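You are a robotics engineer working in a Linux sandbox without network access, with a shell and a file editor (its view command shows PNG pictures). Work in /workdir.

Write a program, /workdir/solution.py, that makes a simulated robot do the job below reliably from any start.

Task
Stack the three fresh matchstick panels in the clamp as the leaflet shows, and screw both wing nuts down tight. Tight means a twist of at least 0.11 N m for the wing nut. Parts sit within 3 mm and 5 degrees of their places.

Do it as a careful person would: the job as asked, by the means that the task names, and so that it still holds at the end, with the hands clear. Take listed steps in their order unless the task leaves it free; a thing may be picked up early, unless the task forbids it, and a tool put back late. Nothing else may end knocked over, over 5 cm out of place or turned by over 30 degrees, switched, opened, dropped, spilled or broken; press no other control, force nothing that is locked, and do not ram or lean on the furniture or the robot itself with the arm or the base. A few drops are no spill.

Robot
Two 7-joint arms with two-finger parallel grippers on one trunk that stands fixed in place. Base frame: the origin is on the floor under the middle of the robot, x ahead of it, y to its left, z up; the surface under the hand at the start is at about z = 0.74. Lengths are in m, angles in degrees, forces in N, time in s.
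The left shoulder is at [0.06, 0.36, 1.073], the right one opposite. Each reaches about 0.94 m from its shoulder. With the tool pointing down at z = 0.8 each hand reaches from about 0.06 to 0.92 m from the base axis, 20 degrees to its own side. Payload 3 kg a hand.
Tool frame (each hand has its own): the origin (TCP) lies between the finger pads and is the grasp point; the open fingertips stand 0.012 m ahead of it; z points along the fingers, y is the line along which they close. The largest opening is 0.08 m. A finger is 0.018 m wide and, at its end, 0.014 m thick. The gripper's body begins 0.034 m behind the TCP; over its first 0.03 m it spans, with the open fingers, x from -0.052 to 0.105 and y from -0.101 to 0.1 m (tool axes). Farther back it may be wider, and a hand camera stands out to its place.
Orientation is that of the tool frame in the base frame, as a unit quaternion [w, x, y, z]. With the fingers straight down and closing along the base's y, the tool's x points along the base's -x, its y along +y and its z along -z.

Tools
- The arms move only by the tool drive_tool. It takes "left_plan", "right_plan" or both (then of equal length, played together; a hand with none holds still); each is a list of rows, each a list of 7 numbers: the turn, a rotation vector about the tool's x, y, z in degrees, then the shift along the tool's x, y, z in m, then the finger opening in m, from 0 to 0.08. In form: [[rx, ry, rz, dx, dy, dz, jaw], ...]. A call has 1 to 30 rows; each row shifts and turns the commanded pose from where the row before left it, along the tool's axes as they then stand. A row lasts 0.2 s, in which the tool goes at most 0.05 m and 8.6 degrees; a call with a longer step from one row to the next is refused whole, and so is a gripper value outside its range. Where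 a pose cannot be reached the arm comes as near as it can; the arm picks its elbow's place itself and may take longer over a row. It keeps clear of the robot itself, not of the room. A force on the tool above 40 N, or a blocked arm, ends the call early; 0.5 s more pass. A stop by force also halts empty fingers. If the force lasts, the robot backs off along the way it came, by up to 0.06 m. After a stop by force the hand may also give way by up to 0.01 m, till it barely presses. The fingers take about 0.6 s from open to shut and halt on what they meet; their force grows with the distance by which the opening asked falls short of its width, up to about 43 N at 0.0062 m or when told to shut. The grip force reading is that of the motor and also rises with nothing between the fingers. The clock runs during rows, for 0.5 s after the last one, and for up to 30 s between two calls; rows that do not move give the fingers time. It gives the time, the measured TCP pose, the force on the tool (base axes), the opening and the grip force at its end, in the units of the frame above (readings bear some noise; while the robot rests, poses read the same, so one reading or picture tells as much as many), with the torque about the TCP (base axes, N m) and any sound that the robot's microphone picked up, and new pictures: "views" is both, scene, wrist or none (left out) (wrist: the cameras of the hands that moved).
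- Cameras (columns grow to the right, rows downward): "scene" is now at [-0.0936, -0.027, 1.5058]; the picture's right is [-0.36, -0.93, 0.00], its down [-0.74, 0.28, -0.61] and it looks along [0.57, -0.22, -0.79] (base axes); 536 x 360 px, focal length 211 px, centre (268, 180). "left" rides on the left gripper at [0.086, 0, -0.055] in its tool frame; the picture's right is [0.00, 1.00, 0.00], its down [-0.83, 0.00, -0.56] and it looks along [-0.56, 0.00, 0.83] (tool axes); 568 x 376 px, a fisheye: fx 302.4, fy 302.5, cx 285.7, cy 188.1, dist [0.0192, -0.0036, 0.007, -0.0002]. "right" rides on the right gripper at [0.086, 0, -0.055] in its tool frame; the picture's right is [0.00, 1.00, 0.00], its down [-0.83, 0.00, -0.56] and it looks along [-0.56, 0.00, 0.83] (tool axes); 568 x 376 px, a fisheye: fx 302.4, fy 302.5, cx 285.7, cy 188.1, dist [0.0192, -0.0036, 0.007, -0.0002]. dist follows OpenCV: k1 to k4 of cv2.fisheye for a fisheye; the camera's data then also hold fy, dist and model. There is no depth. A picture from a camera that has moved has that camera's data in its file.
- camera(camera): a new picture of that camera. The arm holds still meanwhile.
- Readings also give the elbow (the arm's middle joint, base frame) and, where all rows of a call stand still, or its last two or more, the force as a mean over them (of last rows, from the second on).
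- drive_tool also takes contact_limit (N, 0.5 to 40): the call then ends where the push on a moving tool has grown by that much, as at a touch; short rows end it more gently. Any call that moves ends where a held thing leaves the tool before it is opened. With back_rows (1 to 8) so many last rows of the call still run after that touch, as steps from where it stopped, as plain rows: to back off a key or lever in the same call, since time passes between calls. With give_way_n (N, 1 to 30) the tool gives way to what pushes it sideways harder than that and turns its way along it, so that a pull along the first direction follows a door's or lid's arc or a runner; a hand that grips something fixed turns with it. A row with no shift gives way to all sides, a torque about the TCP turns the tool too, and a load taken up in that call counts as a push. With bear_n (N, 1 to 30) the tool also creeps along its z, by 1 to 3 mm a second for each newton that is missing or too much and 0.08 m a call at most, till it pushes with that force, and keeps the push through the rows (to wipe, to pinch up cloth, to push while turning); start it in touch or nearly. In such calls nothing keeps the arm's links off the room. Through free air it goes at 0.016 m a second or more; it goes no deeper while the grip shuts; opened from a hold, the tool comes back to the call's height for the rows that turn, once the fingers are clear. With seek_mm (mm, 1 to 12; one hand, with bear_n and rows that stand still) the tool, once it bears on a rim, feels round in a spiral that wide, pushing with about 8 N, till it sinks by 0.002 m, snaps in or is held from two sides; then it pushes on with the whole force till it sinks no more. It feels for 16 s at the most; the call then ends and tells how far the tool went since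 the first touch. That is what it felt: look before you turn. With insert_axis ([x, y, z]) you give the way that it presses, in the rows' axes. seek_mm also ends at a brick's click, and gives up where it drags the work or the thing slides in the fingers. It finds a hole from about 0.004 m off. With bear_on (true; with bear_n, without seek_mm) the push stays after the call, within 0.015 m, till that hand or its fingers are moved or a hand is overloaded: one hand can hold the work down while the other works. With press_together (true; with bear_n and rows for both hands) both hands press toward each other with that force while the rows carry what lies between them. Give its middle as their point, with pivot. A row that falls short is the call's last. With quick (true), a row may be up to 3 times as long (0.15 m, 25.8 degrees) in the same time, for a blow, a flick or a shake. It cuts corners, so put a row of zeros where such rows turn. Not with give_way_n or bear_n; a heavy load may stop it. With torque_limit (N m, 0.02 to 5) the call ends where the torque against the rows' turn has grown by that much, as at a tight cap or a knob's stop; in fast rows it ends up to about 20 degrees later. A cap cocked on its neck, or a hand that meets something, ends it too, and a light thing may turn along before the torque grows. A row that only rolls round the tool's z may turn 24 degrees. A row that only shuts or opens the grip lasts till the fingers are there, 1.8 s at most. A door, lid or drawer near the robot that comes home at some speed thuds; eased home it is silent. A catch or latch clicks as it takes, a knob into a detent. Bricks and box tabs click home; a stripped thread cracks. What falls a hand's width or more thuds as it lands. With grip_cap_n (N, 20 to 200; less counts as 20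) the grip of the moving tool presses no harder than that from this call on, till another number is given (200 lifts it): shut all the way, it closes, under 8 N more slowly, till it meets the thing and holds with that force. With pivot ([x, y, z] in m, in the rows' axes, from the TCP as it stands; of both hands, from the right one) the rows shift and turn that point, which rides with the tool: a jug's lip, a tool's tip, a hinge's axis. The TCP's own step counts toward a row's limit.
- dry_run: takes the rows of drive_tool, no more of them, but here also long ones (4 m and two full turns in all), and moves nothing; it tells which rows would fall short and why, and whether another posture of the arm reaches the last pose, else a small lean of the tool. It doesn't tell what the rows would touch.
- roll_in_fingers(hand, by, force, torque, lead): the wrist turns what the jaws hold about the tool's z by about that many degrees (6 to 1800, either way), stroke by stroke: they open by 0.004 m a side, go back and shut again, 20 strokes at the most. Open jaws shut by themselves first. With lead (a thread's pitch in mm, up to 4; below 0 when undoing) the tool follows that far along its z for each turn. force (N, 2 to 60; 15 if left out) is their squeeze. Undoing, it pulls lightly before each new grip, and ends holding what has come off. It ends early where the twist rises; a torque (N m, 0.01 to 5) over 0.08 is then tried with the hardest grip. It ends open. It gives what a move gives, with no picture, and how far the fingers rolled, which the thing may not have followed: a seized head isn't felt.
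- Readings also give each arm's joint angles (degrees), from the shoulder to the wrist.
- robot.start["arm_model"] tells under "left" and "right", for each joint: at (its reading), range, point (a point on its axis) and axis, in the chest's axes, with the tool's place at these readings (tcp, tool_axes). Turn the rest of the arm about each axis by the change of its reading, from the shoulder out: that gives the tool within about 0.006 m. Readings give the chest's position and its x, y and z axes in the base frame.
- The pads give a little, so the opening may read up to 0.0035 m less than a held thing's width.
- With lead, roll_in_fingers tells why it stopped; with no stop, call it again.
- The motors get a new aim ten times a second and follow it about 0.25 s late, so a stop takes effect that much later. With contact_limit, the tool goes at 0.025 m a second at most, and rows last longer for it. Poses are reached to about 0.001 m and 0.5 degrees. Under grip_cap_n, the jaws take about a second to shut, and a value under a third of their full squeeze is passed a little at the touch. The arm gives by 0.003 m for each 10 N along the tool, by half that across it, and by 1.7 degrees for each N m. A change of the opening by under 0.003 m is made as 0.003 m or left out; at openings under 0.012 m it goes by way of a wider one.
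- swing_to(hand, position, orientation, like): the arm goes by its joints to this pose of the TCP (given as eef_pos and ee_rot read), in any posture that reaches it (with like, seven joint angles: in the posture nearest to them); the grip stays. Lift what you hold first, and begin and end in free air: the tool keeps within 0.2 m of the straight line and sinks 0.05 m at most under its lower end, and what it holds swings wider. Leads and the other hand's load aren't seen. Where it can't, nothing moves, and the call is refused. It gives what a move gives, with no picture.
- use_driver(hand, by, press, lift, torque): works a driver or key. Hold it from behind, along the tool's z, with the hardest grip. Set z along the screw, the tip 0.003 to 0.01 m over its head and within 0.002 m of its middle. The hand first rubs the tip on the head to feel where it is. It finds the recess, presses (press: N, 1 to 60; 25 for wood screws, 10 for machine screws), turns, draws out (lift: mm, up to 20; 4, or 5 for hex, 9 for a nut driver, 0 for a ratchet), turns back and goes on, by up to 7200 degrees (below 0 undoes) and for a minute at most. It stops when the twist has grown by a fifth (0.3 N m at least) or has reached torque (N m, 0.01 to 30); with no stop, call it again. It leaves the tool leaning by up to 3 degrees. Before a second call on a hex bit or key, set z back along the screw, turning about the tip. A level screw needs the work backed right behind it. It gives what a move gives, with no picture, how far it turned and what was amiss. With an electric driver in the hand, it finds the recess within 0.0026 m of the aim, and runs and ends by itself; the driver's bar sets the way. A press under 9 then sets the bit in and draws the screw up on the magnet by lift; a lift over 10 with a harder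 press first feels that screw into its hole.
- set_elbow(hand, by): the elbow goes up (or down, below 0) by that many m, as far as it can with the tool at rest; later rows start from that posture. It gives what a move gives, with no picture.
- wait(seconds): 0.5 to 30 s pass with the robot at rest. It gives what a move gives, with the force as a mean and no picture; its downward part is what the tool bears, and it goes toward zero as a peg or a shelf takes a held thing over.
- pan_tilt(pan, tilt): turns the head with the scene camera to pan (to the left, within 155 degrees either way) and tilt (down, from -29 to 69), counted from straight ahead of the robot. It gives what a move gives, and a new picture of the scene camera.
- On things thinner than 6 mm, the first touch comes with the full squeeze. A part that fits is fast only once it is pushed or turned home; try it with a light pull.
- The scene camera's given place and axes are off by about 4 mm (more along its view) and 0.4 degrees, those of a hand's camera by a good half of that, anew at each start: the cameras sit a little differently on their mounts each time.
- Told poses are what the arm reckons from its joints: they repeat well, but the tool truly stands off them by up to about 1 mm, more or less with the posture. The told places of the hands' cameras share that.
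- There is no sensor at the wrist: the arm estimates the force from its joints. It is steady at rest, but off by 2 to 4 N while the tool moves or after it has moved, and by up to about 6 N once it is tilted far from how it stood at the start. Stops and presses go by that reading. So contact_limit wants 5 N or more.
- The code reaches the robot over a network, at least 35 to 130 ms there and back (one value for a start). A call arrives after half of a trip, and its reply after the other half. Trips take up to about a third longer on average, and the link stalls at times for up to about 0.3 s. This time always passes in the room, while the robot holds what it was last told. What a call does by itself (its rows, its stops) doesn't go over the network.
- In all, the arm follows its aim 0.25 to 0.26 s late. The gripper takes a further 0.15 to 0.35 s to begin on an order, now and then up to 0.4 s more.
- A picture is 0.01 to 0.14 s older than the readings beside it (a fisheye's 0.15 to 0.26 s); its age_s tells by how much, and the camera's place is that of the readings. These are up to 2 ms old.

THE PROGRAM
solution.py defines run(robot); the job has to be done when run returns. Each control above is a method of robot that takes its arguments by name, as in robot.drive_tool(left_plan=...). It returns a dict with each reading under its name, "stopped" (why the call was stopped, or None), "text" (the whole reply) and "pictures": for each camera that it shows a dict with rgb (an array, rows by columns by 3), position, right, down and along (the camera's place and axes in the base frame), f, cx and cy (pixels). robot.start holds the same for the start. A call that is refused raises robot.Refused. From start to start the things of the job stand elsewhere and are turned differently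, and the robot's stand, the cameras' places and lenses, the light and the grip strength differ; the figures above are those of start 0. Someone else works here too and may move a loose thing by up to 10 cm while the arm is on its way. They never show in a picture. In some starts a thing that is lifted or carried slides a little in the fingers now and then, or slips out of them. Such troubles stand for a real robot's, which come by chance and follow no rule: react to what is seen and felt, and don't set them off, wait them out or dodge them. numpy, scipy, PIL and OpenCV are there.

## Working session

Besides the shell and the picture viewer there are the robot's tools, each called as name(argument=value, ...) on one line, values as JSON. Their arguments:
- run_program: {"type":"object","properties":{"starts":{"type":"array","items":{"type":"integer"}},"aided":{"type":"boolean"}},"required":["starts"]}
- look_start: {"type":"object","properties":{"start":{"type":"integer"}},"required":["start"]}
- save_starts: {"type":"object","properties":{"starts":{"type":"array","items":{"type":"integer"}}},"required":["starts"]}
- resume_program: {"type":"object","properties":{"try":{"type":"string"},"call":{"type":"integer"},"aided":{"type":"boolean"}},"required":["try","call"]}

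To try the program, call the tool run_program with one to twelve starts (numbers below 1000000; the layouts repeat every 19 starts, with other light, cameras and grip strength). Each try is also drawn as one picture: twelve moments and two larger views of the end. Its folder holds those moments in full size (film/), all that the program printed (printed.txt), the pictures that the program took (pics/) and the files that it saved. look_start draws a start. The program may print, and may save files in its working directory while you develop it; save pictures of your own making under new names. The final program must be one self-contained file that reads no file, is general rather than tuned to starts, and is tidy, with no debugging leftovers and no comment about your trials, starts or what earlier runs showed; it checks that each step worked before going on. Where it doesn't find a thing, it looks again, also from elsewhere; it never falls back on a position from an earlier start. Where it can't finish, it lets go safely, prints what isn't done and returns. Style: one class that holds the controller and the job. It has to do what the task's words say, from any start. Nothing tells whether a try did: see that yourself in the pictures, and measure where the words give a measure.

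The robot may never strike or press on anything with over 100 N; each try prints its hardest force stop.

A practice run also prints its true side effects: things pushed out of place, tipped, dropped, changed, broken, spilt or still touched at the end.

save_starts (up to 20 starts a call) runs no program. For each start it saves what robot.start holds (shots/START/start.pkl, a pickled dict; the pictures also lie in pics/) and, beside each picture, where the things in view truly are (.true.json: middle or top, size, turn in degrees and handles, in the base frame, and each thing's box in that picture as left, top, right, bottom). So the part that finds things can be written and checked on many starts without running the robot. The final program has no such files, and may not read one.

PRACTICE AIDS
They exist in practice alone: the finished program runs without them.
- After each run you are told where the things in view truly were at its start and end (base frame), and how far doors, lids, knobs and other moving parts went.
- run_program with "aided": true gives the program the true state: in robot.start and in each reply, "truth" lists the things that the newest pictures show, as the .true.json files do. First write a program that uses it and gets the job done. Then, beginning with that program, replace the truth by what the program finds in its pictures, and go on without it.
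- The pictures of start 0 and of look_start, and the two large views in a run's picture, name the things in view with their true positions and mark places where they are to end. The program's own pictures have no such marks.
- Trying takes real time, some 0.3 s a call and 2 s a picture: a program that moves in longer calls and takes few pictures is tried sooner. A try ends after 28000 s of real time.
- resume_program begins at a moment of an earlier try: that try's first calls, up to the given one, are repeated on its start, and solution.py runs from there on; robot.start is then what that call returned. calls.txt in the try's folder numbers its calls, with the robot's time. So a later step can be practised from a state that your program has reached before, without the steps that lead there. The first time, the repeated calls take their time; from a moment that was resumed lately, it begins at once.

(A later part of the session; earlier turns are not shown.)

```bash
cd /workdir; mkdir -p dev; cat > dev/list.py <<'E'
import json,pickle,glob
for s in range(19):
    d=pickle.load(open(f'shots/{s}/start.pkl','rb'))
    T={}
    for c in ['scene','right','left']:
        for t in json.load(open(f'shots/{s}/pics/000_{c}.true.json'))['things']:
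            T[(t['name'],tuple(t['centre']))]=t
    print('---',s,d['left_eef_pos'],d['right_eef_pos'],d['head pan, tilt'], d['pictures']['scene']['rgb'].shape, d['pictures']['scene']['f'], d['pictures']['left']['f'])
    for k in sorted(T):
        t=T[k]; print('   ',t['name'],t['centre'],t['size'],t['yaw'],t['tilt'],t['foot_top_z'], {a:b for a,b in t.items() if a not in('name','centre','size','yaw','tilt','foot_top_z','box')} or '')
E
python3 dev/list.py
```

```text
--- 0 [0.5797, 0.1426, 1.0479] [0.4499, -0.2833, 1.0404] [-20.9, 52.6] (360, 536, 3) 211.3 302.4
    caul [0.444, -0.41, 0.767] [0.176, 0.042, 0.01] -90.0 0 [0.762, 0.772] 
    caul [0.534, -0.41, 0.767] [0.176, 0.042, 0.01] -90.0 0 [0.762, 0.772] 
    clamp beam [0.609, -0.5, 0.761] [0.176, 0.042, 0.018] -89.0 0 [0.752, 0.77] 
    clamp bed [0.539, -0.17, 0.803] [0.19, 0.096, 0.102] -90.0 0 [0.752, 0.854] 
    clamp kit board [0.524, -0.17, 0.751] [0.84, 0.3, 0.022] -90.0 0 [0.74, 0.762] 
    clamp kit leaflet [0.834, -0.187, 0.873] [0.42, 0.193, 0.265] -84.0 0 [0.74, 1.005] 
    collar [0.636, -0.229, 0.757] [0.022, 0.022, 0.011] 120.0 0 [0.752, 0.763] 
    collar [0.706, -0.312, 0.745] [0.022, 0.022, 0.011] 169.0 180 [0.74, 0.751] 
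    fresh panel [0.434, 0.065, 0.766] [0.133, 0.042, 0.008] -90.0 0 [0.762, 0.769] 
    fresh panel [0.524, 0.065, 0.766] [0.133, 0.042, 0.008] -90.0 0 [0.762, 0.769] 
    fresh panel [0.614, 0.065, 0.766] [0.133, 0.042, 0.008] -90.0 0 [0.762, 0.769] 
    wing nut [0.345, -0.172, 0.748] [0.04, 0.018, 0.021] 90.0 125 [0.734, 0.761] 
    wing nut [0.378, -0.234, 0.762] [0.04, 0.018, 0.021] 47.0 0 [0.752, 0.773] 
--- 1 [0.6099, 0.2519, 1.0701] [0.5589, -0.2496, 1.0324] [-14.7, 49.5] (360, 536, 3) 202.7 302.4
    caul [0.494, -0.36, 0.767] [0.176, 0.042, 0.01] -90.0 0 [0.762, 0.772] 
    caul [0.584, -0.36, 0.767] [0.176, 0.042, 0.01] -90.0 0 [0.762, 0.772] 
    clamp beam [0.726, -0.446, 0.761] [0.176, 0.042, 0.018] -135.0 9 [0.74, 0.782] 
    clamp bed [0.589, -0.12, 0.803] [0.19, 0.096, 0.102] -90.0 0 [0.752, 0.854] 
    clamp kit board [0.574, -0.12, 0.751] [0.84, 0.3, 0.022] -90.0 0 [0.74, 0.762] 
    clamp kit leaflet [0.88, -0.108, 0.873] [0.42, 0.193, 0.265] -86.0 0 [0.74, 1.005] 
    collar [0.509, -0.114, 0.757] [0.022, 0.022, 0.011] 174.0 0 [0.752, 0.763] 
    collar [0.717, -0.086, 0.757] [0.022, 0.022, 0.011] -157.0 0 [0.752, 0.763] 
    fresh panel [0.484, 0.115, 0.766] [0.133, 0.042, 0.008] -90.0 0 [0.762, 0.769] 
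    fresh panel [0.574, 0.115, 0.766] [0.133, 0.042, 0.008] -90.0 0 [0.762, 0.769] 
    fresh panel [0.664, 0.115, 0.766] [0.133, 0.042, 0.008] -90.0 0 [0.762, 0.769] 
    wing nut [0.394, -0.142, 0.748] [0.04, 0.018, 0.021] -71.0 90 [0.733, 0.764] 
    wing nut [0.675, -0.189, 0.762] [0.04, 0.018, 0.021] 127.0 0 [0.752, 0.773] 
--- 2 [0.4179, 0.3302, 1.0784] [0.4815, -0.058, 1.0097] [-7.8, 49.5] (360, 536, 3) 268.7 302.4
    caul [0.494, -0.31, 0.767] [0.176, 0.042, 0.01] -90.0 0 [0.762, 0.772] 
    caul [0.584, -0.31, 0.767] [0.176, 0.042, 0.01] -90.0 0 [0.762, 0.772] 
    clamp beam [0.66, -0.303, 0.761] [0.176, 0.042, 0.018] -80.0 0 [0.752, 0.77] 
    clamp bed [0.589, -0.07, 0.803] [0.19, 0.096, 0.102] -90.0 0 [0.752, 0.854] 
    clamp kit board [0.574, -0.07, 0.751] [0.84, 0.3, 0.022] -90.0 0 [0.74, 0.762] 
    clamp kit leaflet [0.874, -0.053, 0.873] [0.42, 0.193, 0.265] -98.0 0 [0.74, 1.005] 
    collar [0.645, 0.263, 0.757] [0.022, 0.022, 0.011] -14.0 0 [0.752, 0.763] 
    collar [0.687, 0.053, 0.757] [0.022, 0.022, 0.011] -180.0 0 [0.752, 0.763] 
    fresh panel [0.484, 0.165, 0.766] [0.133, 0.042, 0.008] -90.0 0 [0.762, 0.769] 
    fresh panel [0.574, 0.165, 0.766] [0.133, 0.042, 0.008] -90.0 0 [0.762, 0.769] 
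    fresh panel [0.664, 0.165, 0.766] [0.133, 0.042, 0.008] -90.0 0 [0.762, 0.769] 
    wing nut [0.439, 0.131, 0.762] [0.04, 0.018, 0.021] -94.0 0 [0.752, 0.773] 
    wing nut [0.675, -0.098, 0.762] [0.04, 0.018, 0.021] -151.0 0 [0.752, 0.773] 
--- 3 [0.6202, 0.1808, 1.0653] [0.6289, -0.27, 1.0625] [-11.5, 52.7] (360, 536, 3) 208.2 302.4
    caul [0.394, -0.41, 0.767] [0.176, 0.042, 0.01] -90.0 0 [0.762, 0.772] 
    caul [0.484, -0.41, 0.767] [0.176, 0.042, 0.01] -90.0 0 [0.762, 0.772] 
    clamp beam [0.609, -0.502, 0.761] [0.176, 0.042, 0.018] -173.0 0 [0.752, 0.77] 
    clamp bed [0.489, -0.17, 0.803] [0.19, 0.096, 0.102] -90.0 0 [0.752, 0.854] 
    clamp kit board [0.474, -0.17, 0.751] [0.84, 0.3, 0.022] -90.0 0 [0.74, 0.762] 
    clamp kit leaflet [0.759, -0.101, 0.873] [0.42, 0.193, 0.265] -92.0 0 [0.74, 1.005] 
    collar [0.399, -0.218, 0.757] [0.022, 0.022, 0.011] -88.0 0 [0.752, 0.763] 
    collar [0.586, -0.119, 0.757] [0.022, 0.022, 0.011] -67.0 0 [0.752, 0.763] 
    fresh panel [0.384, 0.065, 0.766] [0.133, 0.042, 0.008] -90.0 0 [0.762, 0.769] 
    fresh panel [0.474, 0.065, 0.766] [0.133, 0.042, 0.008] -90.0 0 [0.762, 0.769] 
    fresh panel [0.564, 0.065, 0.766] [0.133, 0.042, 0.008] -90.0 0 [0.762, 0.769] 
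    wing nut [0.438, -0.035, 0.762] [0.04, 0.018, 0.021] 130.0 0 [0.752, 0.773] 
    wing nut [0.595, -0.04, 0.762] [0.04, 0.018, 0.021] -31.0 0 [0.752, 0.773] 
--- 4 [0.5025, 0.1383, 0.996] [0.5708, -0.327, 1.0984] [-35.1, 59.4] (360, 536, 3) 201.2 302.4
    caul [0.494, -0.46, 0.767] [0.176, 0.042, 0.01] -90.0 0 [0.762, 0.772] 
    caul [0.584, -0.46, 0.767] [0.176, 0.042, 0.01] -90.0 0 [0.762, 0.772] 
    clamp beam [0.685, -0.354, 0.761] [0.176, 0.042, 0.018] -82.0 0 [0.752, 0.77] 
    clamp bed [0.589, -0.22, 0.803] [0.19, 0.096, 0.102] -90.0 0 [0.752, 0.854] 
    clamp kit board [0.574, -0.22, 0.751] [0.84, 0.3, 0.022] -90.0 0 [0.74, 0.762] 
    collar [0.428, -0.248, 0.757] [0.022, 0.022, 0.011] -84.0 0 [0.752, 0.763] 
    collar [0.484, -0.096, 0.757] [0.022, 0.022, 0.011] -171.0 0 [0.752, 0.763] 
    fresh panel [0.484, 0.015, 0.766] [0.133, 0.042, 0.008] -90.0 0 [0.762, 0.769] 
    fresh panel [0.574, 0.015, 0.766] [0.133, 0.042, 0.008] -90.0 0 [0.762, 0.769] 
    fresh panel [0.664, 0.015, 0.766] [0.133, 0.042, 0.008] -90.0 0 [0.762, 0.769] 
    wing nut [0.439, -0.346, 0.762] [0.04, 0.018, 0.021] -61.0 0 [0.752, 0.773] 
    wing nut [0.692, -0.154, 0.762] [0.04, 0.018, 0.021] -24.0 0 [0.752, 0.773] 
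--- 5 [0.5728, 0.366, 1.0292] [0.6482, -0.1728, 1.0074] [-3.6, 53.8] (360, 536, 3) 227.9 302.4
    caul [0.394, -0.31, 0.767] [0.176, 0.042, 0.01] -90.0 0 [0.762, 0.772] 
    caul [0.484, -0.31, 0.767] [0.176, 0.042, 0.01] -90.0 0 [0.762, 0.772] 
    clamp beam [0.567, -0.396, 0.761] [0.176, 0.042, 0.018] -75.0 0 [0.752, 0.77] 
    clamp bed [0.489, -0.07, 0.803] [0.19, 0.096, 0.102] -90.0 0 [0.752, 0.854] 
    clamp kit board [0.474, -0.07, 0.751] [0.84, 0.3, 0.022] -90.0 0 [0.74, 0.762] 
    clamp kit leaflet [0.789, -0.06, 0.873] [0.42, 0.193, 0.265] -103.0 0 [0.74, 1.005] 
    collar [0.367, -0.017, 0.757] [0.022, 0.022, 0.011] 69.0 0 [0.752, 0.763] 
    collar [0.577, 0.053, 0.757] [0.022, 0.022, 0.011] 157.0 0 [0.752, 0.763] 
    fresh panel [0.384, 0.165, 0.766] [0.133, 0.042, 0.008] -90.0 0 [0.762, 0.769] 
    fresh panel [0.474, 0.165, 0.766] [0.133, 0.042, 0.008] -90.0 0 [0.762, 0.769] 
    fresh panel [0.564, 0.165, 0.766] [0.133, 0.042, 0.008] -90.0 0 [0.762, 0.769] 
    wing nut [0.329, 0.105, 0.762] [0.04, 0.018, 0.021] 60.0 0 [0.752, 0.773] 
    wing nut [0.347, -0.103, 0.762] [0.04, 0.018, 0.021] 107.0 0 [0.752, 0.773] 
--- 6 [0.6155, 0.2913, 1.0364] [0.6125, -0.2003, 1.0361] [-3.0, 50.3] (360, 536, 3) 262.8 302.4
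    caul [0.494, -0.31, 0.767] [0.176, 0.042, 0.01] -90.0 0 [0.762, 0.772] 
    caul [0.584, -0.31, 0.767] [0.176, 0.042, 0.01] -90.0 0 [0.762, 0.772] 
    clamp beam [0.739, -0.323, 0.759] [0.176, 0.042, 0.018] 179.0 7 [0.74, 0.779] 
    clamp bed [0.589, -0.07, 0.803] [0.19, 0.096, 0.102] -90.0 0 [0.752, 0.854] 
    clamp kit board [0.574, -0.07, 0.751] [0.84, 0.3, 0.022] -90.0 0 [0.74, 0.762] 
    clamp kit leaflet [0.886, -0.055, 0.873] [0.42, 0.193, 0.265] -97.0 0 [0.74, 1.005] 
    collar [0.512, -0.136, 0.757] [0.022, 0.022, 0.011] 102.0 0 [0.752, 0.763] 
    collar [0.75, -0.187, 0.745] [0.022, 0.022, 0.011] 34.0 180 [0.74, 0.751] 
    fresh panel [0.484, 0.165, 0.766] [0.133, 0.042, 0.008] -90.0 0 [0.762, 0.769] 
    fresh panel [0.574, 0.165, 0.766] [0.133, 0.042, 0.008] -90.0 0 [0.762, 0.769] 
    fresh panel [0.664, 0.165, 0.766] [0.133, 0.042, 0.008] -90.0 0 [0.762, 0.769] 
    wing nut [0.398, -0.028, 0.748] [0.04, 0.018, 0.021] -84.0 90 [0.733, 0.764] 
    wing nut [0.68, -0.072, 0.762] [0.04, 0.018, 0.021] -116.0 0 [0.752, 0.773] 
--- 7 [0.4621, 0.2772, 1.0581] [0.4803, -0.067, 1.0417] [-4.9, 50.5] (360, 536, 3) 265.8 302.4
    caul [0.494, -0.31, 0.767] [0.176, 0.042, 0.01] -90.0 0 [0.762, 0.772] 
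    caul [0.584, -0.31, 0.767] [0.176, 0.042, 0.01] -90.0 0 [0.762, 0.772] 
    clamp beam [0.674, -0.31, 0.761] [0.176, 0.042, 0.018] -90.0 0 [0.752, 0.77] 
    clamp bed [0.589, -0.07, 0.803] [0.19, 0.096, 0.102] -90.0 0 [0.752, 0.854] 
    clamp kit board [0.574, -0.07, 0.751] [0.84, 0.3, 0.022] -90.0 0 [0.74, 0.762] 
    clamp kit leaflet [0.867, -0.008, 0.873] [0.42, 0.193, 0.265] -85.0 0 [0.74, 1.005] 
    collar [0.404, 0.206, 0.745] [0.022, 0.022, 0.011] -158.0 180 [0.74, 0.751] 
    collar [0.678, 0.016, 0.757] [0.022, 0.022, 0.011] 33.0 0 [0.752, 0.763] 
    fresh panel [0.484, 0.165, 0.766] [0.133, 0.042, 0.008] -90.0 0 [0.762, 0.769] 
    fresh panel [0.574, 0.165, 0.766] [0.133, 0.042, 0.008] -90.0 0 [0.762, 0.769] 
    fresh panel [0.664, 0.165, 0.766] [0.133, 0.042, 0.008] -90.0 0 [0.762, 0.769] 
    wing nut [0.499, -0.028, 0.762] [0.04, 0.018, 0.021] 161.0 0 [0.752, 0.773] 
    wing nut [0.683, -0.039, 0.762] [0.04, 0.018, 0.021] -155.0 0 [0.752, 0.773] 
--- 8 [0.5242, 0.2593, 1.0231] [0.6303, -0.2069, 1.1042] [-2.8, 54.1] (360, 536, 3) 268.3 302.4
    caul [0.394, -0.31, 0.767] [0.176, 0.042, 0.01] -90.0 0 [0.762, 0.772] 
    caul [0.484, -0.31, 0.767] [0.176, 0.042, 0.01] -90.0 0 [0.762, 0.772] 
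    clamp beam [0.574, -0.31, 0.761] [0.176, 0.042, 0.018] -90.0 0 [0.752, 0.77] 
    clamp bed [0.489, -0.07, 0.803] [0.19, 0.096, 0.102] -90.0 0 [0.752, 0.854] 
    clamp kit board [0.474, -0.07, 0.751] [0.84, 0.3, 0.022] -90.0 0 [0.74, 0.762] 
    clamp kit leaflet [0.779, -0.101, 0.873] [0.42, 0.193, 0.265] -84.0 0 [0.74, 1.005] 
    collar [0.328, -0.12, 0.757] [0.022, 0.022, 0.011] 154.0 0 [0.752, 0.763] 
    collar [0.613, 0.015, 0.757] [0.022, 0.022, 0.011] -95.0 0 [0.752, 0.763] 
    fresh panel [0.384, 0.165, 0.766] [0.133, 0.042, 0.008] -90.0 0 [0.762, 0.769] 
    fresh panel [0.474, 0.165, 0.766] [0.133, 0.042, 0.008] -90.0 0 [0.762, 0.769] 
    fresh panel [0.564, 0.165, 0.766] [0.133, 0.042, 0.008] -90.0 0 [0.762, 0.769] 
    wing nut [0.387, -0.035, 0.762] [0.04, 0.018, 0.021] 132.0 0 [0.752, 0.773] 
    wing nut [0.435, 0.059, 0.762] [0.04, 0.018, 0.021] 121.0 0 [0.752, 0.773] 
--- 9 [0.5711, 0.1507, 1.0269] [0.4636, -0.2512, 1.0373] [-18.0, 54.0] (360, 536, 3) 223.9 302.4
    caul [0.394, -0.41, 0.767] [0.176, 0.042, 0.01] -90.0 0 [0.762, 0.772] 
    caul [0.484, -0.41, 0.767] [0.176, 0.042, 0.01] -90.0 0 [0.762, 0.772] 
    clamp beam [0.582, -0.11, 0.761] [0.176, 0.042, 0.018] 93.0 0 [0.752, 0.77] 
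    clamp bed [0.489, -0.17, 0.803] [0.19, 0.096, 0.102] -90.0 0 [0.752, 0.854] 
    clamp kit board [0.474, -0.17, 0.751] [0.84, 0.3, 0.022] -90.0 0 [0.74, 0.762] 
    clamp kit leaflet [0.776, -0.095, 0.873] [0.42, 0.193, 0.265] -101.0 0 [0.74, 1.005] 
    collar [0.341, -0.283, 0.757] [0.022, 0.022, 0.011] 25.0 0 [0.752, 0.763] 
    collar [0.428, -0.026, 0.757] [0.022, 0.022, 0.011] -84.0 0 [0.752, 0.763] 
    fresh panel [0.384, 0.065, 0.766] [0.133, 0.042, 0.008] -90.0 0 [0.762, 0.769] 
    fresh panel [0.474, 0.065, 0.766] [0.133, 0.042, 0.008] -90.0 0 [0.762, 0.769] 
    fresh panel [0.564, 0.065, 0.766] [0.133, 0.042, 0.008] -90.0 0 [0.762, 0.769] 
    wing nut [0.305, -0.169, 0.748] [0.04, 0.018, 0.021] 70.0 90 [0.733, 0.764] 
    wing nut [0.554, -0.315, 0.762] [0.04, 0.018, 0.021] -85.0 0 [0.752, 0.773] 
--- 10 [0.5783, 0.2098, 1.0074] [0.5868, -0.3034, 1.0515] [-7.7, 54.5] (360, 536, 3) 207.9 302.4
    caul [0.394, -0.36, 0.767] [0.176, 0.042, 0.01] -90.0 0 [0.762, 0.772] 
    caul [0.484, -0.36, 0.767] [0.176, 0.042, 0.01] -90.0 0 [0.762, 0.772] 
    clamp beam [0.574, -0.36, 0.761] [0.176, 0.042, 0.018] -90.0 0 [0.752, 0.77] 
    clamp bed [0.489, -0.12, 0.803] [0.19, 0.096, 0.102] -90.0 0 [0.752, 0.854] 
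    clamp kit board [0.474, -0.12, 0.751] [0.84, 0.3, 0.022] -90.0 0 [0.74, 0.762] 
    clamp kit leaflet [0.788, -0.1, 0.873] [0.42, 0.193, 0.265] -96.0 0 [0.74, 1.005] 
    collar [0.328, -0.053, 0.757] [0.022, 0.022, 0.011] 142.0 0 [0.752, 0.763] 
    collar [0.584, -0.053, 0.757] [0.022, 0.022, 0.011] 64.0 0 [0.752, 0.763] 
    fresh panel [0.384, 0.115, 0.766] [0.133, 0.042, 0.008] -90.0 0 [0.762, 0.769] 
    fresh panel [0.474, 0.115, 0.766] [0.133, 0.042, 0.008] -90.0 0 [0.762, 0.769] 
    fresh panel [0.564, 0.115, 0.766] [0.133, 0.042, 0.008] -90.0 0 [0.762, 0.769] 
    wing nut [0.294, -0.209, 0.748] [0.04, 0.018, 0.021] 84.0 90 [0.733, 0.764] 
    wing nut [0.594, -0.239, 0.762] [0.04, 0.018, 0.021] 41.0 0 [0.752, 0.773] 
--- 11 [0.4837, 0.0427, 1.0433] [0.4811, -0.337, 1.0716] [-18.4, 52.3] (360, 536, 3) 255.9 302.4
    caul [0.394, -0.46, 0.767] [0.176, 0.042, 0.01] -90.0 0 [0.762, 0.772] 
    caul [0.484, -0.46, 0.767] [0.176, 0.042, 0.01] -90.0 0 [0.762, 0.772] 
    clamp beam [0.572, -0.439, 0.761] [0.176, 0.042, 0.018] -105.0 0 [0.752, 0.77] 
    clamp bed [0.489, -0.22, 0.803] [0.19, 0.096, 0.102] -90.0 0 [0.752, 0.854] 
    clamp kit board [0.474, -0.22, 0.751] [0.84, 0.3, 0.022] -90.0 0 [0.74, 0.762] 
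    clamp kit leaflet [0.767, -0.203, 0.873] [0.42, 0.193, 0.265] -96.0 0 [0.74, 1.005] 
    collar [0.348, -0.254, 0.757] [0.022, 0.022, 0.011] -40.0 0 [0.752, 0.763] 
    collar [0.405, -0.295, 0.757] [0.022, 0.022, 0.011] -7.0 0 [0.752, 0.763] 
    fresh panel [0.384, 0.015, 0.766] [0.133, 0.042, 0.008] -90.0 0 [0.762, 0.769] 
    fresh panel [0.474, 0.015, 0.766] [0.133, 0.042, 0.008] -90.0 0 [0.762, 0.769] 
    fresh panel [0.564, 0.015, 0.766] [0.133, 0.042, 0.008] -90.0 0 [0.762, 0.769] 
    wing nut [0.311, -0.417, 0.75] [0.04, 0.018, 0.021] 67.0 0 [0.74, 0.761] 
    wing nut [0.333, -0.134, 0.762] [0.04, 0.018, 0.021] -36.0 0 [0.752, 0.773] 
--- 12 [0.5516, 0.2453, 0.9969] [0.4639, -0.2596, 1.002] [-13.1, 52.5] (360, 536, 3) 208.5 302.4
    caul [0.444, -0.41, 0.767] [0.176, 0.042, 0.01] -90.0 0 [0.762, 0.772] 
    caul [0.534, -0.41, 0.767] [0.176, 0.042, 0.01] -90.0 0 [0.762, 0.772] 
    clamp beam [0.605, -0.466, 0.761] [0.176, 0.042, 0.018] 93.0 0 [0.752, 0.77] 
    clamp bed [0.539, -0.17, 0.803] [0.19, 0.096, 0.102] -90.0 0 [0.752, 0.854] 
    clamp kit board [0.524, -0.17, 0.751] [0.84, 0.3, 0.022] -90.0 0 [0.74, 0.762] 
    clamp kit leaflet [0.827, -0.185, 0.873] [0.42, 0.193, 0.265] -83.0 0 [0.74, 1.005] 
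    collar [0.355, -0.344, 0.745] [0.022, 0.022, 0.011] 3.0 0 [0.74, 0.751] 
    collar [0.654, -0.178, 0.757] [0.022, 0.022, 0.011] -99.0 0 [0.752, 0.763] 
    fresh panel [0.434, 0.065, 0.766] [0.133, 0.042, 0.008] -90.0 0 [0.762, 0.769] 
    fresh panel [0.524, 0.065, 0.766] [0.133, 0.042, 0.008] -90.0 0 [0.762, 0.769] 
    fresh panel [0.614, 0.065, 0.766] [0.133, 0.042, 0.008] -90.0 0 [0.762, 0.769] 
    wing nut [0.359, -0.104, 0.753] [0.04, 0.018, 0.021] -151.0 19 [0.736, 0.77] 
    wing nut [0.38, -0.281, 0.762] [0.04, 0.018, 0.021] -174.0 0 [0.752, 0.773] 
--- 13 [0.5128, 0.3748, 1.0527] [0.6462, -0.2043, 0.9965] [-1.9, 49.9] (360, 536, 3) 251.0 302.4
    caul [0.494, -0.31, 0.767] [0.176, 0.042, 0.01] -90.0 0 [0.762, 0.772] 
    caul [0.584, -0.31, 0.767] [0.176, 0.042, 0.01] -90.0 0 [0.762, 0.772] 
    clamp beam [0.674, -0.31, 0.761] [0.176, 0.042, 0.018] -90.0 0 [0.752, 0.77] 
    clamp bed [0.589, -0.07, 0.803] [0.19, 0.096, 0.102] -90.0 0 [0.752, 0.854] 
    clamp kit board [0.574, -0.07, 0.751] [0.84, 0.3, 0.022] -90.0 0 [0.74, 0.762] 
    clamp kit leaflet [0.877, -0.059, 0.873] [0.42, 0.193, 0.265] -91.0 0 [0.74, 1.005] 
    collar [0.437, -0.26, 0.757] [0.022, 0.022, 0.011] 133.0 0 [0.752, 0.763] 
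    collar [0.747, 0.216, 0.745] [0.022, 0.022, 0.011] -74.0 180 [0.74, 0.751] 
    fresh panel [0.484, 0.165, 0.766] [0.133, 0.042, 0.008] -90.0 0 [0.762, 0.769] 
    fresh panel [0.574, 0.165, 0.766] [0.133, 0.042, 0.008] -90.0 0 [0.762, 0.769] 
    fresh panel [0.664, 0.165, 0.766] [0.133, 0.042, 0.008] -90.0 0 [0.762, 0.769] 
    wing nut [0.438, -0.214, 0.762] [0.04, 0.018, 0.021] -4.0 0 [0.752, 0.773] 
    wing nut [0.494, -0.016, 0.762] [0.04, 0.018, 0.021] -3.0 0 [0.752, 0.773] 
--- 14 [0.547, 0.2333, 0.9977] [0.5989, -0.2011, 1.0736] [-15.8, 53.5] (360, 536, 3) 257.3 302.4
    caul [0.394, -0.36, 0.767] [0.176, 0.042, 0.01] -90.0 0 [0.762, 0.772] 
    caul [0.484, -0.36, 0.767] [0.176, 0.042, 0.01] -90.0 0 [0.762, 0.772] 
    clamp beam [0.629, -0.416, 0.76] [0.176, 0.042, 0.018] -8.0 7 [0.74, 0.781] 
    clamp bed [0.489, -0.12, 0.803] [0.19, 0.096, 0.102] -90.0 0 [0.752, 0.854] 
    clamp kit board [0.474, -0.12, 0.751] [0.84, 0.3, 0.022] -90.0 0 [0.74, 0.762] 
    clamp kit leaflet [0.782, -0.12, 0.873] [0.42, 0.193, 0.265] -100.0 0 [0.74, 1.005] 
    collar [0.312, 0.157, 0.745] [0.022, 0.022, 0.011] -47.0 0 [0.74, 0.751] 
    collar [0.609, -0.11, 0.757] [0.022, 0.022, 0.011] 137.0 0 [0.752, 0.763] 
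    fresh panel [0.384, 0.115, 0.766] [0.133, 0.042, 0.008] -90.0 0 [0.762, 0.769] 
    fresh panel [0.474, 0.115, 0.766] [0.133, 0.042, 0.008] -90.0 0 [0.762, 0.769] 
    fresh panel [0.564, 0.115, 0.766] [0.133, 0.042, 0.008] -90.0 0 [0.762, 0.769] 
    wing nut [0.588, -0.181, 0.762] [0.04, 0.018, 0.021] -2.0 0 [0.752, 0.773] 
    wing nut [0.61, -0.053, 0.762] [0.04, 0.018, 0.021] 130.0 0 [0.752, 0.773] 
--- 15 [0.5287, 0.1359, 1.0419] [0.5078, -0.2368, 1.0571] [-10.5, 50.5] (360, 536, 3) 251.2 302.4
    caul [0.494, -0.36, 0.767] [0.176, 0.042, 0.01] -90.0 0 [0.762, 0.772] 
    caul [0.584, -0.36, 0.767] [0.176, 0.042, 0.01] -90.0 0 [0.762, 0.772] 
    clamp beam [0.708, -0.446, 0.761] [0.176, 0.042, 0.018] -60.0 0 [0.752, 0.77] 
    clamp bed [0.589, -0.12, 0.803] [0.19, 0.096, 0.102] -90.0 0 [0.752, 0.854] 
    clamp kit board [0.574, -0.12, 0.751] [0.84, 0.3, 0.022] -90.0 0 [0.74, 0.762] 
    clamp kit leaflet [0.861, -0.088, 0.873] [0.42, 0.193, 0.265] -86.0 0 [0.74, 1.005] 
    collar [0.402, -0.181, 0.745] [0.022, 0.022, 0.011] -23.0 0 [0.74, 0.751] 
    collar [0.476, -0.205, 0.757] [0.022, 0.022, 0.011] 101.0 0 [0.752, 0.763] 
    fresh panel [0.484, 0.115, 0.766] [0.133, 0.042, 0.008] -90.0 0 [0.762, 0.769] 
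    fresh panel [0.574, 0.115, 0.766] [0.133, 0.042, 0.008] -90.0 0 [0.762, 0.769] 
    fresh panel [0.664, 0.115, 0.766] [0.133, 0.042, 0.008] -90.0 0 [0.762, 0.769] 
    wing nut [0.431, -0.314, 0.762] [0.04, 0.018, 0.021] -32.0 0 [0.752, 0.773] 
    wing nut [0.672, -0.03, 0.762] [0.04, 0.018, 0.021] -105.0 0 [0.752, 0.773] 
--- 16 [0.477, 0.1932, 1.0175] [0.478, -0.1873, 1.079] [-2.3, 49.1] (360, 536, 3) 219.7 302.4
    caul [0.494, -0.31, 0.767] [0.176, 0.042, 0.01] -90.0 0 [0.762, 0.772] 
    caul [0.584, -0.31, 0.767] [0.176, 0.042, 0.01] -90.0 0 [0.762, 0.772] 
    clamp beam [0.674, -0.31, 0.761] [0.176, 0.042, 0.018] -90.0 0 [0.752, 0.77] 
    clamp bed [0.589, -0.07, 0.803] [0.19, 0.096, 0.102] -90.0 0 [0.752, 0.854] 
    clamp kit board [0.574, -0.07, 0.751] [0.84, 0.3, 0.022] -90.0 0 [0.74, 0.762] 
    collar [0.45, -0.026, 0.757] [0.022, 0.022, 0.011] -153.0 0 [0.752, 0.763] 
    collar [0.696, -0.104, 0.757] [0.022, 0.022, 0.011] 104.0 0 [0.752, 0.763] 
    fresh panel [0.484, 0.165, 0.766] [0.133, 0.042, 0.008] -90.0 0 [0.762, 0.769] 
    fresh panel [0.574, 0.165, 0.766] [0.133, 0.042, 0.008] -90.0 0 [0.762, 0.769] 
    fresh panel [0.664, 0.165, 0.766] [0.133, 0.042, 0.008] -90.0 0 [0.762, 0.769] 
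    wing nut [0.438, -0.278, 0.762] [0.04, 0.018, 0.021] 80.0 0 [0.752, 0.773] 
    wing nut [0.454, 0.04, 0.762] [0.04, 0.018, 0.021] -4.0 0 [0.752, 0.773] 
--- 17 [0.5458, 0.1128, 1.0326] [0.4915, -0.3346, 0.9958] [-18.1, 51.2] (360, 536, 3) 203.3 302.4
    caul [0.394, -0.46, 0.767] [0.176, 0.042, 0.01] -90.0 0 [0.762, 0.772] 
    caul [0.484, -0.46, 0.767] [0.176, 0.042, 0.01] -90.0 0 [0.762, 0.772] 
    clamp beam [0.597, -0.463, 0.761] [0.176, 0.042, 0.018] -105.0 0 [0.752, 0.77] 
    clamp bed [0.489, -0.22, 0.803] [0.19, 0.096, 0.102] -90.0 0 [0.752, 0.854] 
    clamp kit board [0.474, -0.22, 0.751] [0.84, 0.3, 0.022] -90.0 0 [0.74, 0.762] 
    clamp kit leaflet [0.772, -0.237, 0.873] [0.42, 0.193, 0.265] -94.0 0 [0.74, 1.005] 
    collar [0.312, -0.325, 0.745] [0.022, 0.022, 0.011] 168.0 0 [0.74, 0.751] 
    collar [0.568, -0.324, 0.757] [0.022, 0.022, 0.011] -18.0 0 [0.752, 0.763] 
    fresh panel [0.384, 0.015, 0.766] [0.133, 0.042, 0.008] -90.0 0 [0.762, 0.769] 
    fresh panel [0.474, 0.015, 0.766] [0.133, 0.042, 0.008] -90.0 0 [0.762, 0.769] 
    fresh panel [0.564, 0.015, 0.766] [0.133, 0.042, 0.008] -90.0 0 [0.762, 0.769] 
    wing nut [0.352, -0.211, 0.762] [0.04, 0.018, 0.021] 38.0 0 [0.752, 0.773] 
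    wing nut [0.394, -0.121, 0.762] [0.04, 0.018, 0.021] 59.0 0 [0.752, 0.773] 
--- 18 [0.5625, 0.2972, 1.0267] [0.5892, -0.1597, 1.0056] [-2.4, 53.0] (360, 536, 3) 261.7 302.4
    caul [0.394, -0.26, 0.767] [0.176, 0.042, 0.01] -90.0 0 [0.762, 0.772] 
    caul [0.484, -0.26, 0.767] [0.176, 0.042, 0.01] -90.0 0 [0.762, 0.772] 
    clamp beam [0.598, 0.002, 0.761] [0.176, 0.042, 0.018] 80.0 0 [0.752, 0.77] 
    clamp bed [0.489, -0.02, 0.803] [0.19, 0.096, 0.102] -90.0 0 [0.752, 0.854] 
    clamp kit board [0.474, -0.02, 0.751] [0.84, 0.3, 0.022] -90.0 0 [0.74, 0.762] 
    clamp kit leaflet [0.78, 0.011, 0.873] [0.42, 0.193, 0.265] -85.0 0 [0.74, 1.005] 
    collar [0.353, 0.022, 0.757] [0.022, 0.022, 0.011] -42.0 0 [0.752, 0.763] 
    collar [0.401, -0.055, 0.757] [0.022, 0.022, 0.011] 90.0 0 [0.752, 0.763] 
    fresh panel [0.384, 0.215, 0.766] [0.133, 0.042, 0.008] -90.0 0 [0.762, 0.769] 
    fresh panel [0.474, 0.215, 0.766] [0.133, 0.042, 0.008] -90.0 0 [0.762, 0.769] 
    fresh panel [0.564, 0.215, 0.766] [0.133, 0.042, 0.008] -90.0 0 [0.762, 0.769] 
    wing nut [0.546, -0.327, 0.762] [0.04, 0.018, 0.021] -131.0 0 [0.752, 0.773] 
    wing nut [0.562, -0.227, 0.762] [0.04, 0.018, 0.021] -111.0 0 [0.752, 0.773] 
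```

```bash
cd /workdir; cat > dev/mont.py <<'E'
import sys,pickle,numpy as np,cv2
ims=[]
for s in map(int,sys.argv[2:]):
    d=pickle.load(open(f'shots/{s}/start.pkl','rb'))
    row=[]
    for c in ['scene','left','right']:
        im=d['pictures'][c]['rgb']; o=np.zeros((376,568,3),np.uint8); o[:im.shape[0],:im.shape[1]]=im; row.append(o)
    ims.append(np.hstack(row))
cv2.imwrite(sys.argv[1],np.vstack(ims)[:,:,::-1])
E
python3 dev/mont.py dev/m1.png 0 1 2; python3 dev/mont.py dev/m2.png 3 6 9
```

```text
(no output)
```

View /workdir/dev/m1.png

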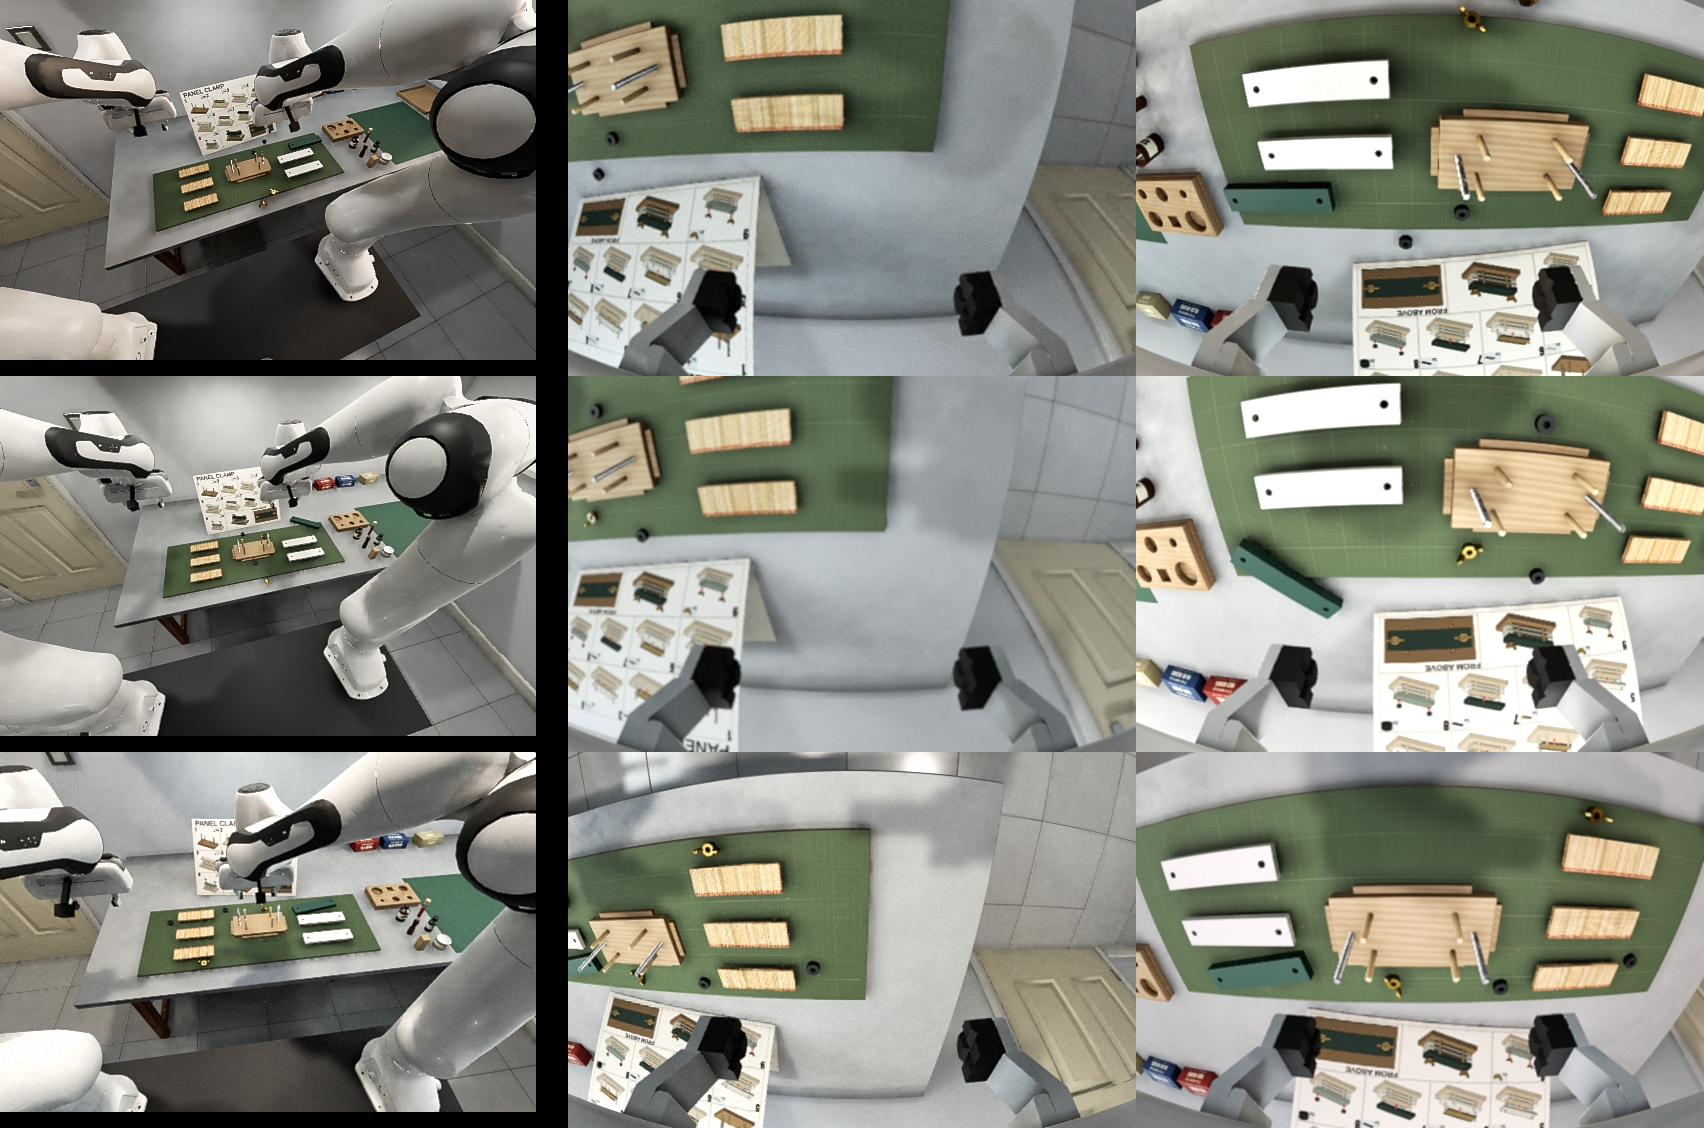

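look_start(start=1)

```text
clock: 0.0
left_eef_pos: [0.6099, 0.2519, 1.0701]
left_ee_rot: [0.0, -0.001, 1.0, 0.0]
left_wrist_force: [0.0, 0.0, 0.0]
left_torque: [0.0, 0.0, 0.0]
left_gripper_width: 0.0801
left_finger_force: 0.0
left_joint angles: [5.0, 2.3, 6.2, 115.8, -0.3, 61.9, 11.4]
left_elbow: [0.153, 0.343, 1.3851]
right_eef_pos: [0.5589, -0.2496, 1.0324]
right_ee_rot: [0.0, -0.001, 1.0, 0.0]
right_wrist_force: [0.0, 0.0, 0.0]
right_torque: [0.0, 0.0, 0.0]
right_gripper_width: 0.0801
right_finger_force: 0.1
right_joint angles: [7.3, -3.8, 5.0, 129.0, 0.4, 54.8, 12.1]
right_elbow: [0.12, -0.345, 1.3942]
chest position: [-0.0001, -0.0001, 1.0732]
chest axes: [[1.0, 0.0004, 0.0], [-0.0004, 1.0, 0.0], [0.0, 0.0, 1.0]]
head pan, tilt: [-14.7, 49.5]
pictures: runs/002_start1/pics/000_scene.png, runs/002_start1/pics/000_right.png, runs/002_start1/pics/000_left.png
```

```bash
cd /workdir; cat > dev/base.py <<'E'
import numpy as np, cv2, pickle, time
from scipy.spatial.transform import Rotation as Rot

DOWN = np.array([[-1.,0,0],[0,1,0],[0,0,-1]])
def Rz(a): return Rot.from_euler('z',a,degrees=True).as_matrix()
def Ry(a): return Rot.from_euler('y',a,degrees=True).as_matrix()
def Rx(a): return Rot.from_euler('x',a,degrees=True).as_matrix()
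CAM=np.array([0.086,0,-0.055])
class B:
    def __init__(s,robot):
        s.r=robot; s.st=robot.start; s.jaw={h:float(s.st[h+'_gripper_width']) for h in('left','right')}; s.n=0
    def pose(s,h):
        q=s.st[h+'_ee_rot']; return np.array(s.st[h+'_eef_pos'],float), Rot.from_quat([q[1],q[2],q[3],q[0]]).as_matrix()
    def rows(s,h,p,R,jaw,step=0.04,turn=8.0,start=None):
        p0,R0=start or s.pose(h)
        rv=Rot.from_matrix(R0.T@R).as_rotvec()
        n=int(max(1,np.ceil(np.linalg.norm(p-p0)/step),np.ceil(np.degrees(np.linalg.norm(rv))/turn)))
        out=[];Rc=R0
        for i in range(n):
            out.append([*np.degrees(rv/n),*(Rc.T@(p-p0)/n),jaw]); Rc=Rc@Rot.from_rotvec(rv/n).as_matrix()
        return [[float(v) for v in r] for r in out]
    def go(s,h,p=None,R=None,jaw=None,step=0.04,turn=8.0,hold=0,**kw):
        p0,R0=s.pose(h); p=p0 if p is None else np.array(p,float); R=R0 if R is None else R
        if jaw is not None: s.jaw[h]=jaw
        rows=s.rows(h,p,R,s.jaw[h],step,turn)+[[0,0,0,0,0,0,s.jaw[h]]]*hold
        while rows:
            s.st=s.r.drive_tool(**{h+'_plan':rows[:30]},**kw); rows=rows[30:]
            if s.st['stopped']: print('STOP',s.st['stopped']); break
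        p1,R1=s.pose(h)
        print('go',h,np.round(p,4),'err',np.round((p1-p)*1000,1),round(np.degrees(Rot.from_matrix(R1.T@R).magnitude()),2),'F',s.st[h+'_wrist_force'],'w',s.st[h+'_gripper_width'],s.st[h+'_finger_force'],'t',s.st['clock'])
        return s.st
    def snap(s,h,name=None):
        r=s.r.camera(camera=h); pic=r['pictures'][h]
        s.n+=1
        pickle.dump({'pic':pic,'truth':r.get('truth'),'pose':s.pose(h) if h!='scene' else None},open(f'snap_{name or s.n}.pkl','wb'))
        return pic
E
cat > dev/e1.py <<'E'
def run(robot):
    b=B(robot)
    h='right'
    c=np.array([0.834,-0.187,0.74]); Y=Rz(6)
    R=Y@Ry(-36)@DOWN
    def cam(x,y,z):
        p=c+Y@np.array([x,y,z]); return p-R@CAM
    b.go(h,cam(-0.32,0,0.27),R); b.snap(h)
    print(b.st['text'])
    for z in (0.27,0.19):
      for y in (-0.13,0,0.13):
        b.go(h,cam(-0.19 if z>0.2 else -0.22,y if z>0.2 else -y,z),R); b.snap(h)
E
cat dev/base.py dev/e1.py > solution.py
```

```text
(no output)
```

run_program(starts=[0], aided=true)

```text
start 0: the program ran to its end; ended at 11 s after 14 calls; force stops 0; side effects: none; picture: runs/003_start0/film.png
truly, at the start (base frame, m): fresh panel middle [0.614, 0.065, 0.766], turned -90.0 degrees; caul middle [0.534, -0.41, 0.767], turned -90.0 degrees; fresh panel middle [0.524, 0.065, 0.766], turned -90.0 degrees; caul middle [0.444, -0.41, 0.767], turned -90.0 degrees; fresh panel middle [0.434, 0.065, 0.766], turned -90.0 degrees; clamp beam middle [0.609, -0.5, 0.761], turned -89.0 degrees; collar middle [0.636, -0.229, 0.757], turned 120.0 degrees; collar middle [0.706, -0.312, 0.745], turned 169.0 degrees; wing nut middle [0.345, -0.172, 0.748], turned 90.0 degrees; wing nut middle [0.378, -0.234, 0.762],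 turned 47.0 degrees; clamp bed middle [0.539, -0.17, 0.803], turned -90.0 degrees; clamp kit board middle [0.524, -0.17, 0.751], turned -90.0 degrees; clamp kit leaflet middle [0.834, -0.187, 0.873], turned -84.0 degrees
truly, at the end (base frame, m): fresh panel middle [0.614, 0.065, 0.766], turned -90.0 degrees; caul middle [0.534, -0.41, 0.767], turned -90.0 degrees; fresh panel middle [0.524, 0.065, 0.766], turned -90.0 degrees; caul middle [0.444, -0.41, 0.767], turned -90.0 degrees; fresh panel middle [0.434, 0.065, 0.766], turned -90.0 degrees; clamp beam middle [0.609, -0.5, 0.761], turned -89.0 degrees; collar middle [0.636, -0.229, 0.757], turned 120.0 degrees; collar middle [0.706, -0.312, 0.745], turned 169.0 degrees; wing nut middle [0.345, -0.172, 0.748], turned 90.0 degrees; wing nut middle [0.378, -0.234, 0.762], turned 47.0 degrees; clamp kit leaflet middle [0.834, -0.187, 0.873], turned -84.0 degrees; clamp bed middle [0.539, -0.17, 0.803], turned -90.0 degrees; clamp kit board middle [0.524, -0.17, 0.751], turned -90.0 degrees
go right [ 0.6171 -0.2098  1.0161] err [ 0.2 -0.5 -0.1] 0.28 F [2.7, 0.2, 1.7] w 0.08 0.0 t 1.8
clock: 1.8
left_eef_pos: [0.5799, 0.1427, 1.0477]
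left_ee_rot: [0.0, -0.001, 1.0, 0.0]
left_wrist_force: [0.2, -0.3, 1.3]
left_torque: [0.05, -0.02, 0.11]
left_gripper_width: 0.08
left_finger_force: 0.0
left_joint angles: [18.0, 3.9, 4.7, 117.2, -0.4, 58.9, 23.0]
left_elbow: [0.1569, 0.321, 1.383]
right_eef_pos: [0.6173, -0.2103, 1.016]
right_ee_rot: [0.308, -0.052, 0.95, 0.017]
right_wrist_force: [2.7, 0.2, 1.7]
right_torque: [0.21, 0.29, 0.11]
right_gripper_width: 0.08
right_finger_force: 0.0
right_joint angles: [-4.0, 0.9, 14.8, 139.4, -37.3, 4.8, 40.8]
right_elbow: [0.1459, -0.3451, 1.3881]
right joints allow a turn about the tool's z of: [70.0, -250.0]
chest position: [0.0001, -0.0001, 1.073]
chest axes: [[1.0, 0.0001, -0.0001], [-0.0001, 1.0, 0.0], [0.0001, 0.0, 1.0]]
head pan, tilt: [-20.9, 52.6]
go right [ 0.76   -0.3255  1.0161] err [-0.7 -0.6  0.8] 0.12 F [1.0, -1.6, 1.5] w 0.08 0.1 t 3.5
go right [ 0.7464 -0.1962  1.0161] err [ 0.6 -0.3 -0.9] 0.41 F [0.4, 0.4, 0.6] w 0.08 0.0 t 5.0
go right [ 0.7328 -0.0669  1.0161] err [-0.4 -0.3  0.3] 0.08 F [2.4, -2.1, 0.9] w 0.08 0.0 t 6.4
go right [ 0.703  -0.0701  0.9361] err [ 0.   0.3 -0.5] 0.16 F [1.1, -0.1, 1.9] w 0.08 0.0 t 7.7
go right [ 0.7166 -0.1993  0.9361] err [-0.7  1.4 -0.1] 0.34 F [0.2, -0.4, 0.6] w 0.08 0.1 t 9.2
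go right [ 0.7301 -0.3286  0.9361] err [-0.  -0.8 -0.6] 0.18 F [2.8, 1.0, 2.2] w 0.08 0.1 t 10.6
```

```bash
cd /workdir; ls runs/003_start0 runs/003_start0/pics; cat runs/003_start0/calls.txt; python3 -c "
import cv2,glob,numpy as np
fs=sorted(glob.glob('runs/003_start0/pics/*right.png'))
print(fs)
ims=[cv2.imread(f)[::-1,::-1] for f in fs]
ims=ims[-7:]
cv2.imwrite('dev/a.png',cv2.resize(ims[0],None,fx=2.5,fy=2.5,interpolation=cv2.INTER_CUBIC))
cv2.imwrite('dev/b.png',np.vstack([np.hstack(ims[3:0:-1]),np.hstack(ims[4:7])]))
"
```

```text
runs/003_start0:
calls.txt
film
film.png
pics
printed.txt
snap_1.pkl
snap_2.pkl
snap_3.pkl
snap_4.pkl
snap_5.pkl
snap_6.pkl
snap_7.pkl
solution.py

runs/003_start0/pics:
000_left.json
000_left.png
000_right.json
000_right.png
000_scene.json
000_scene.png
002_right.json
002_right.png
004_right.json
004_right.png
006_right.json
006_right.png
009_right.json
009_right.png
011_right.json
011_right.png
013_right.json
013_right.png
016_right.json
016_right.png
1 1.8 s drive_tool
2 1.9 s camera
3 3.5 s drive_tool
4 3.6 s camera
5 5.0 s drive_tool
6 5.0 s camera
7 6.4 s drive_tool
8 6.5 s camera
9 7.7 s drive_tool
10 7.8 s camera
11 9.2 s drive_tool
12 9.2 s camera
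13 10.6 s drive_tool
14 10.7 s camera
['runs/003_start0/pics/000_right.png', 'runs/003_start0/pics/002_right.png', 'runs/003_start0/pics/004_right.png', 'runs/003_start0/pics/006_right.png', 'runs/003_start0/pics/009_right.png', 'runs/003_start0/pics/011_right.png', 'runs/003_start0/pics/013_right.png', 'runs/003_start0/pics/016_right.png']
```

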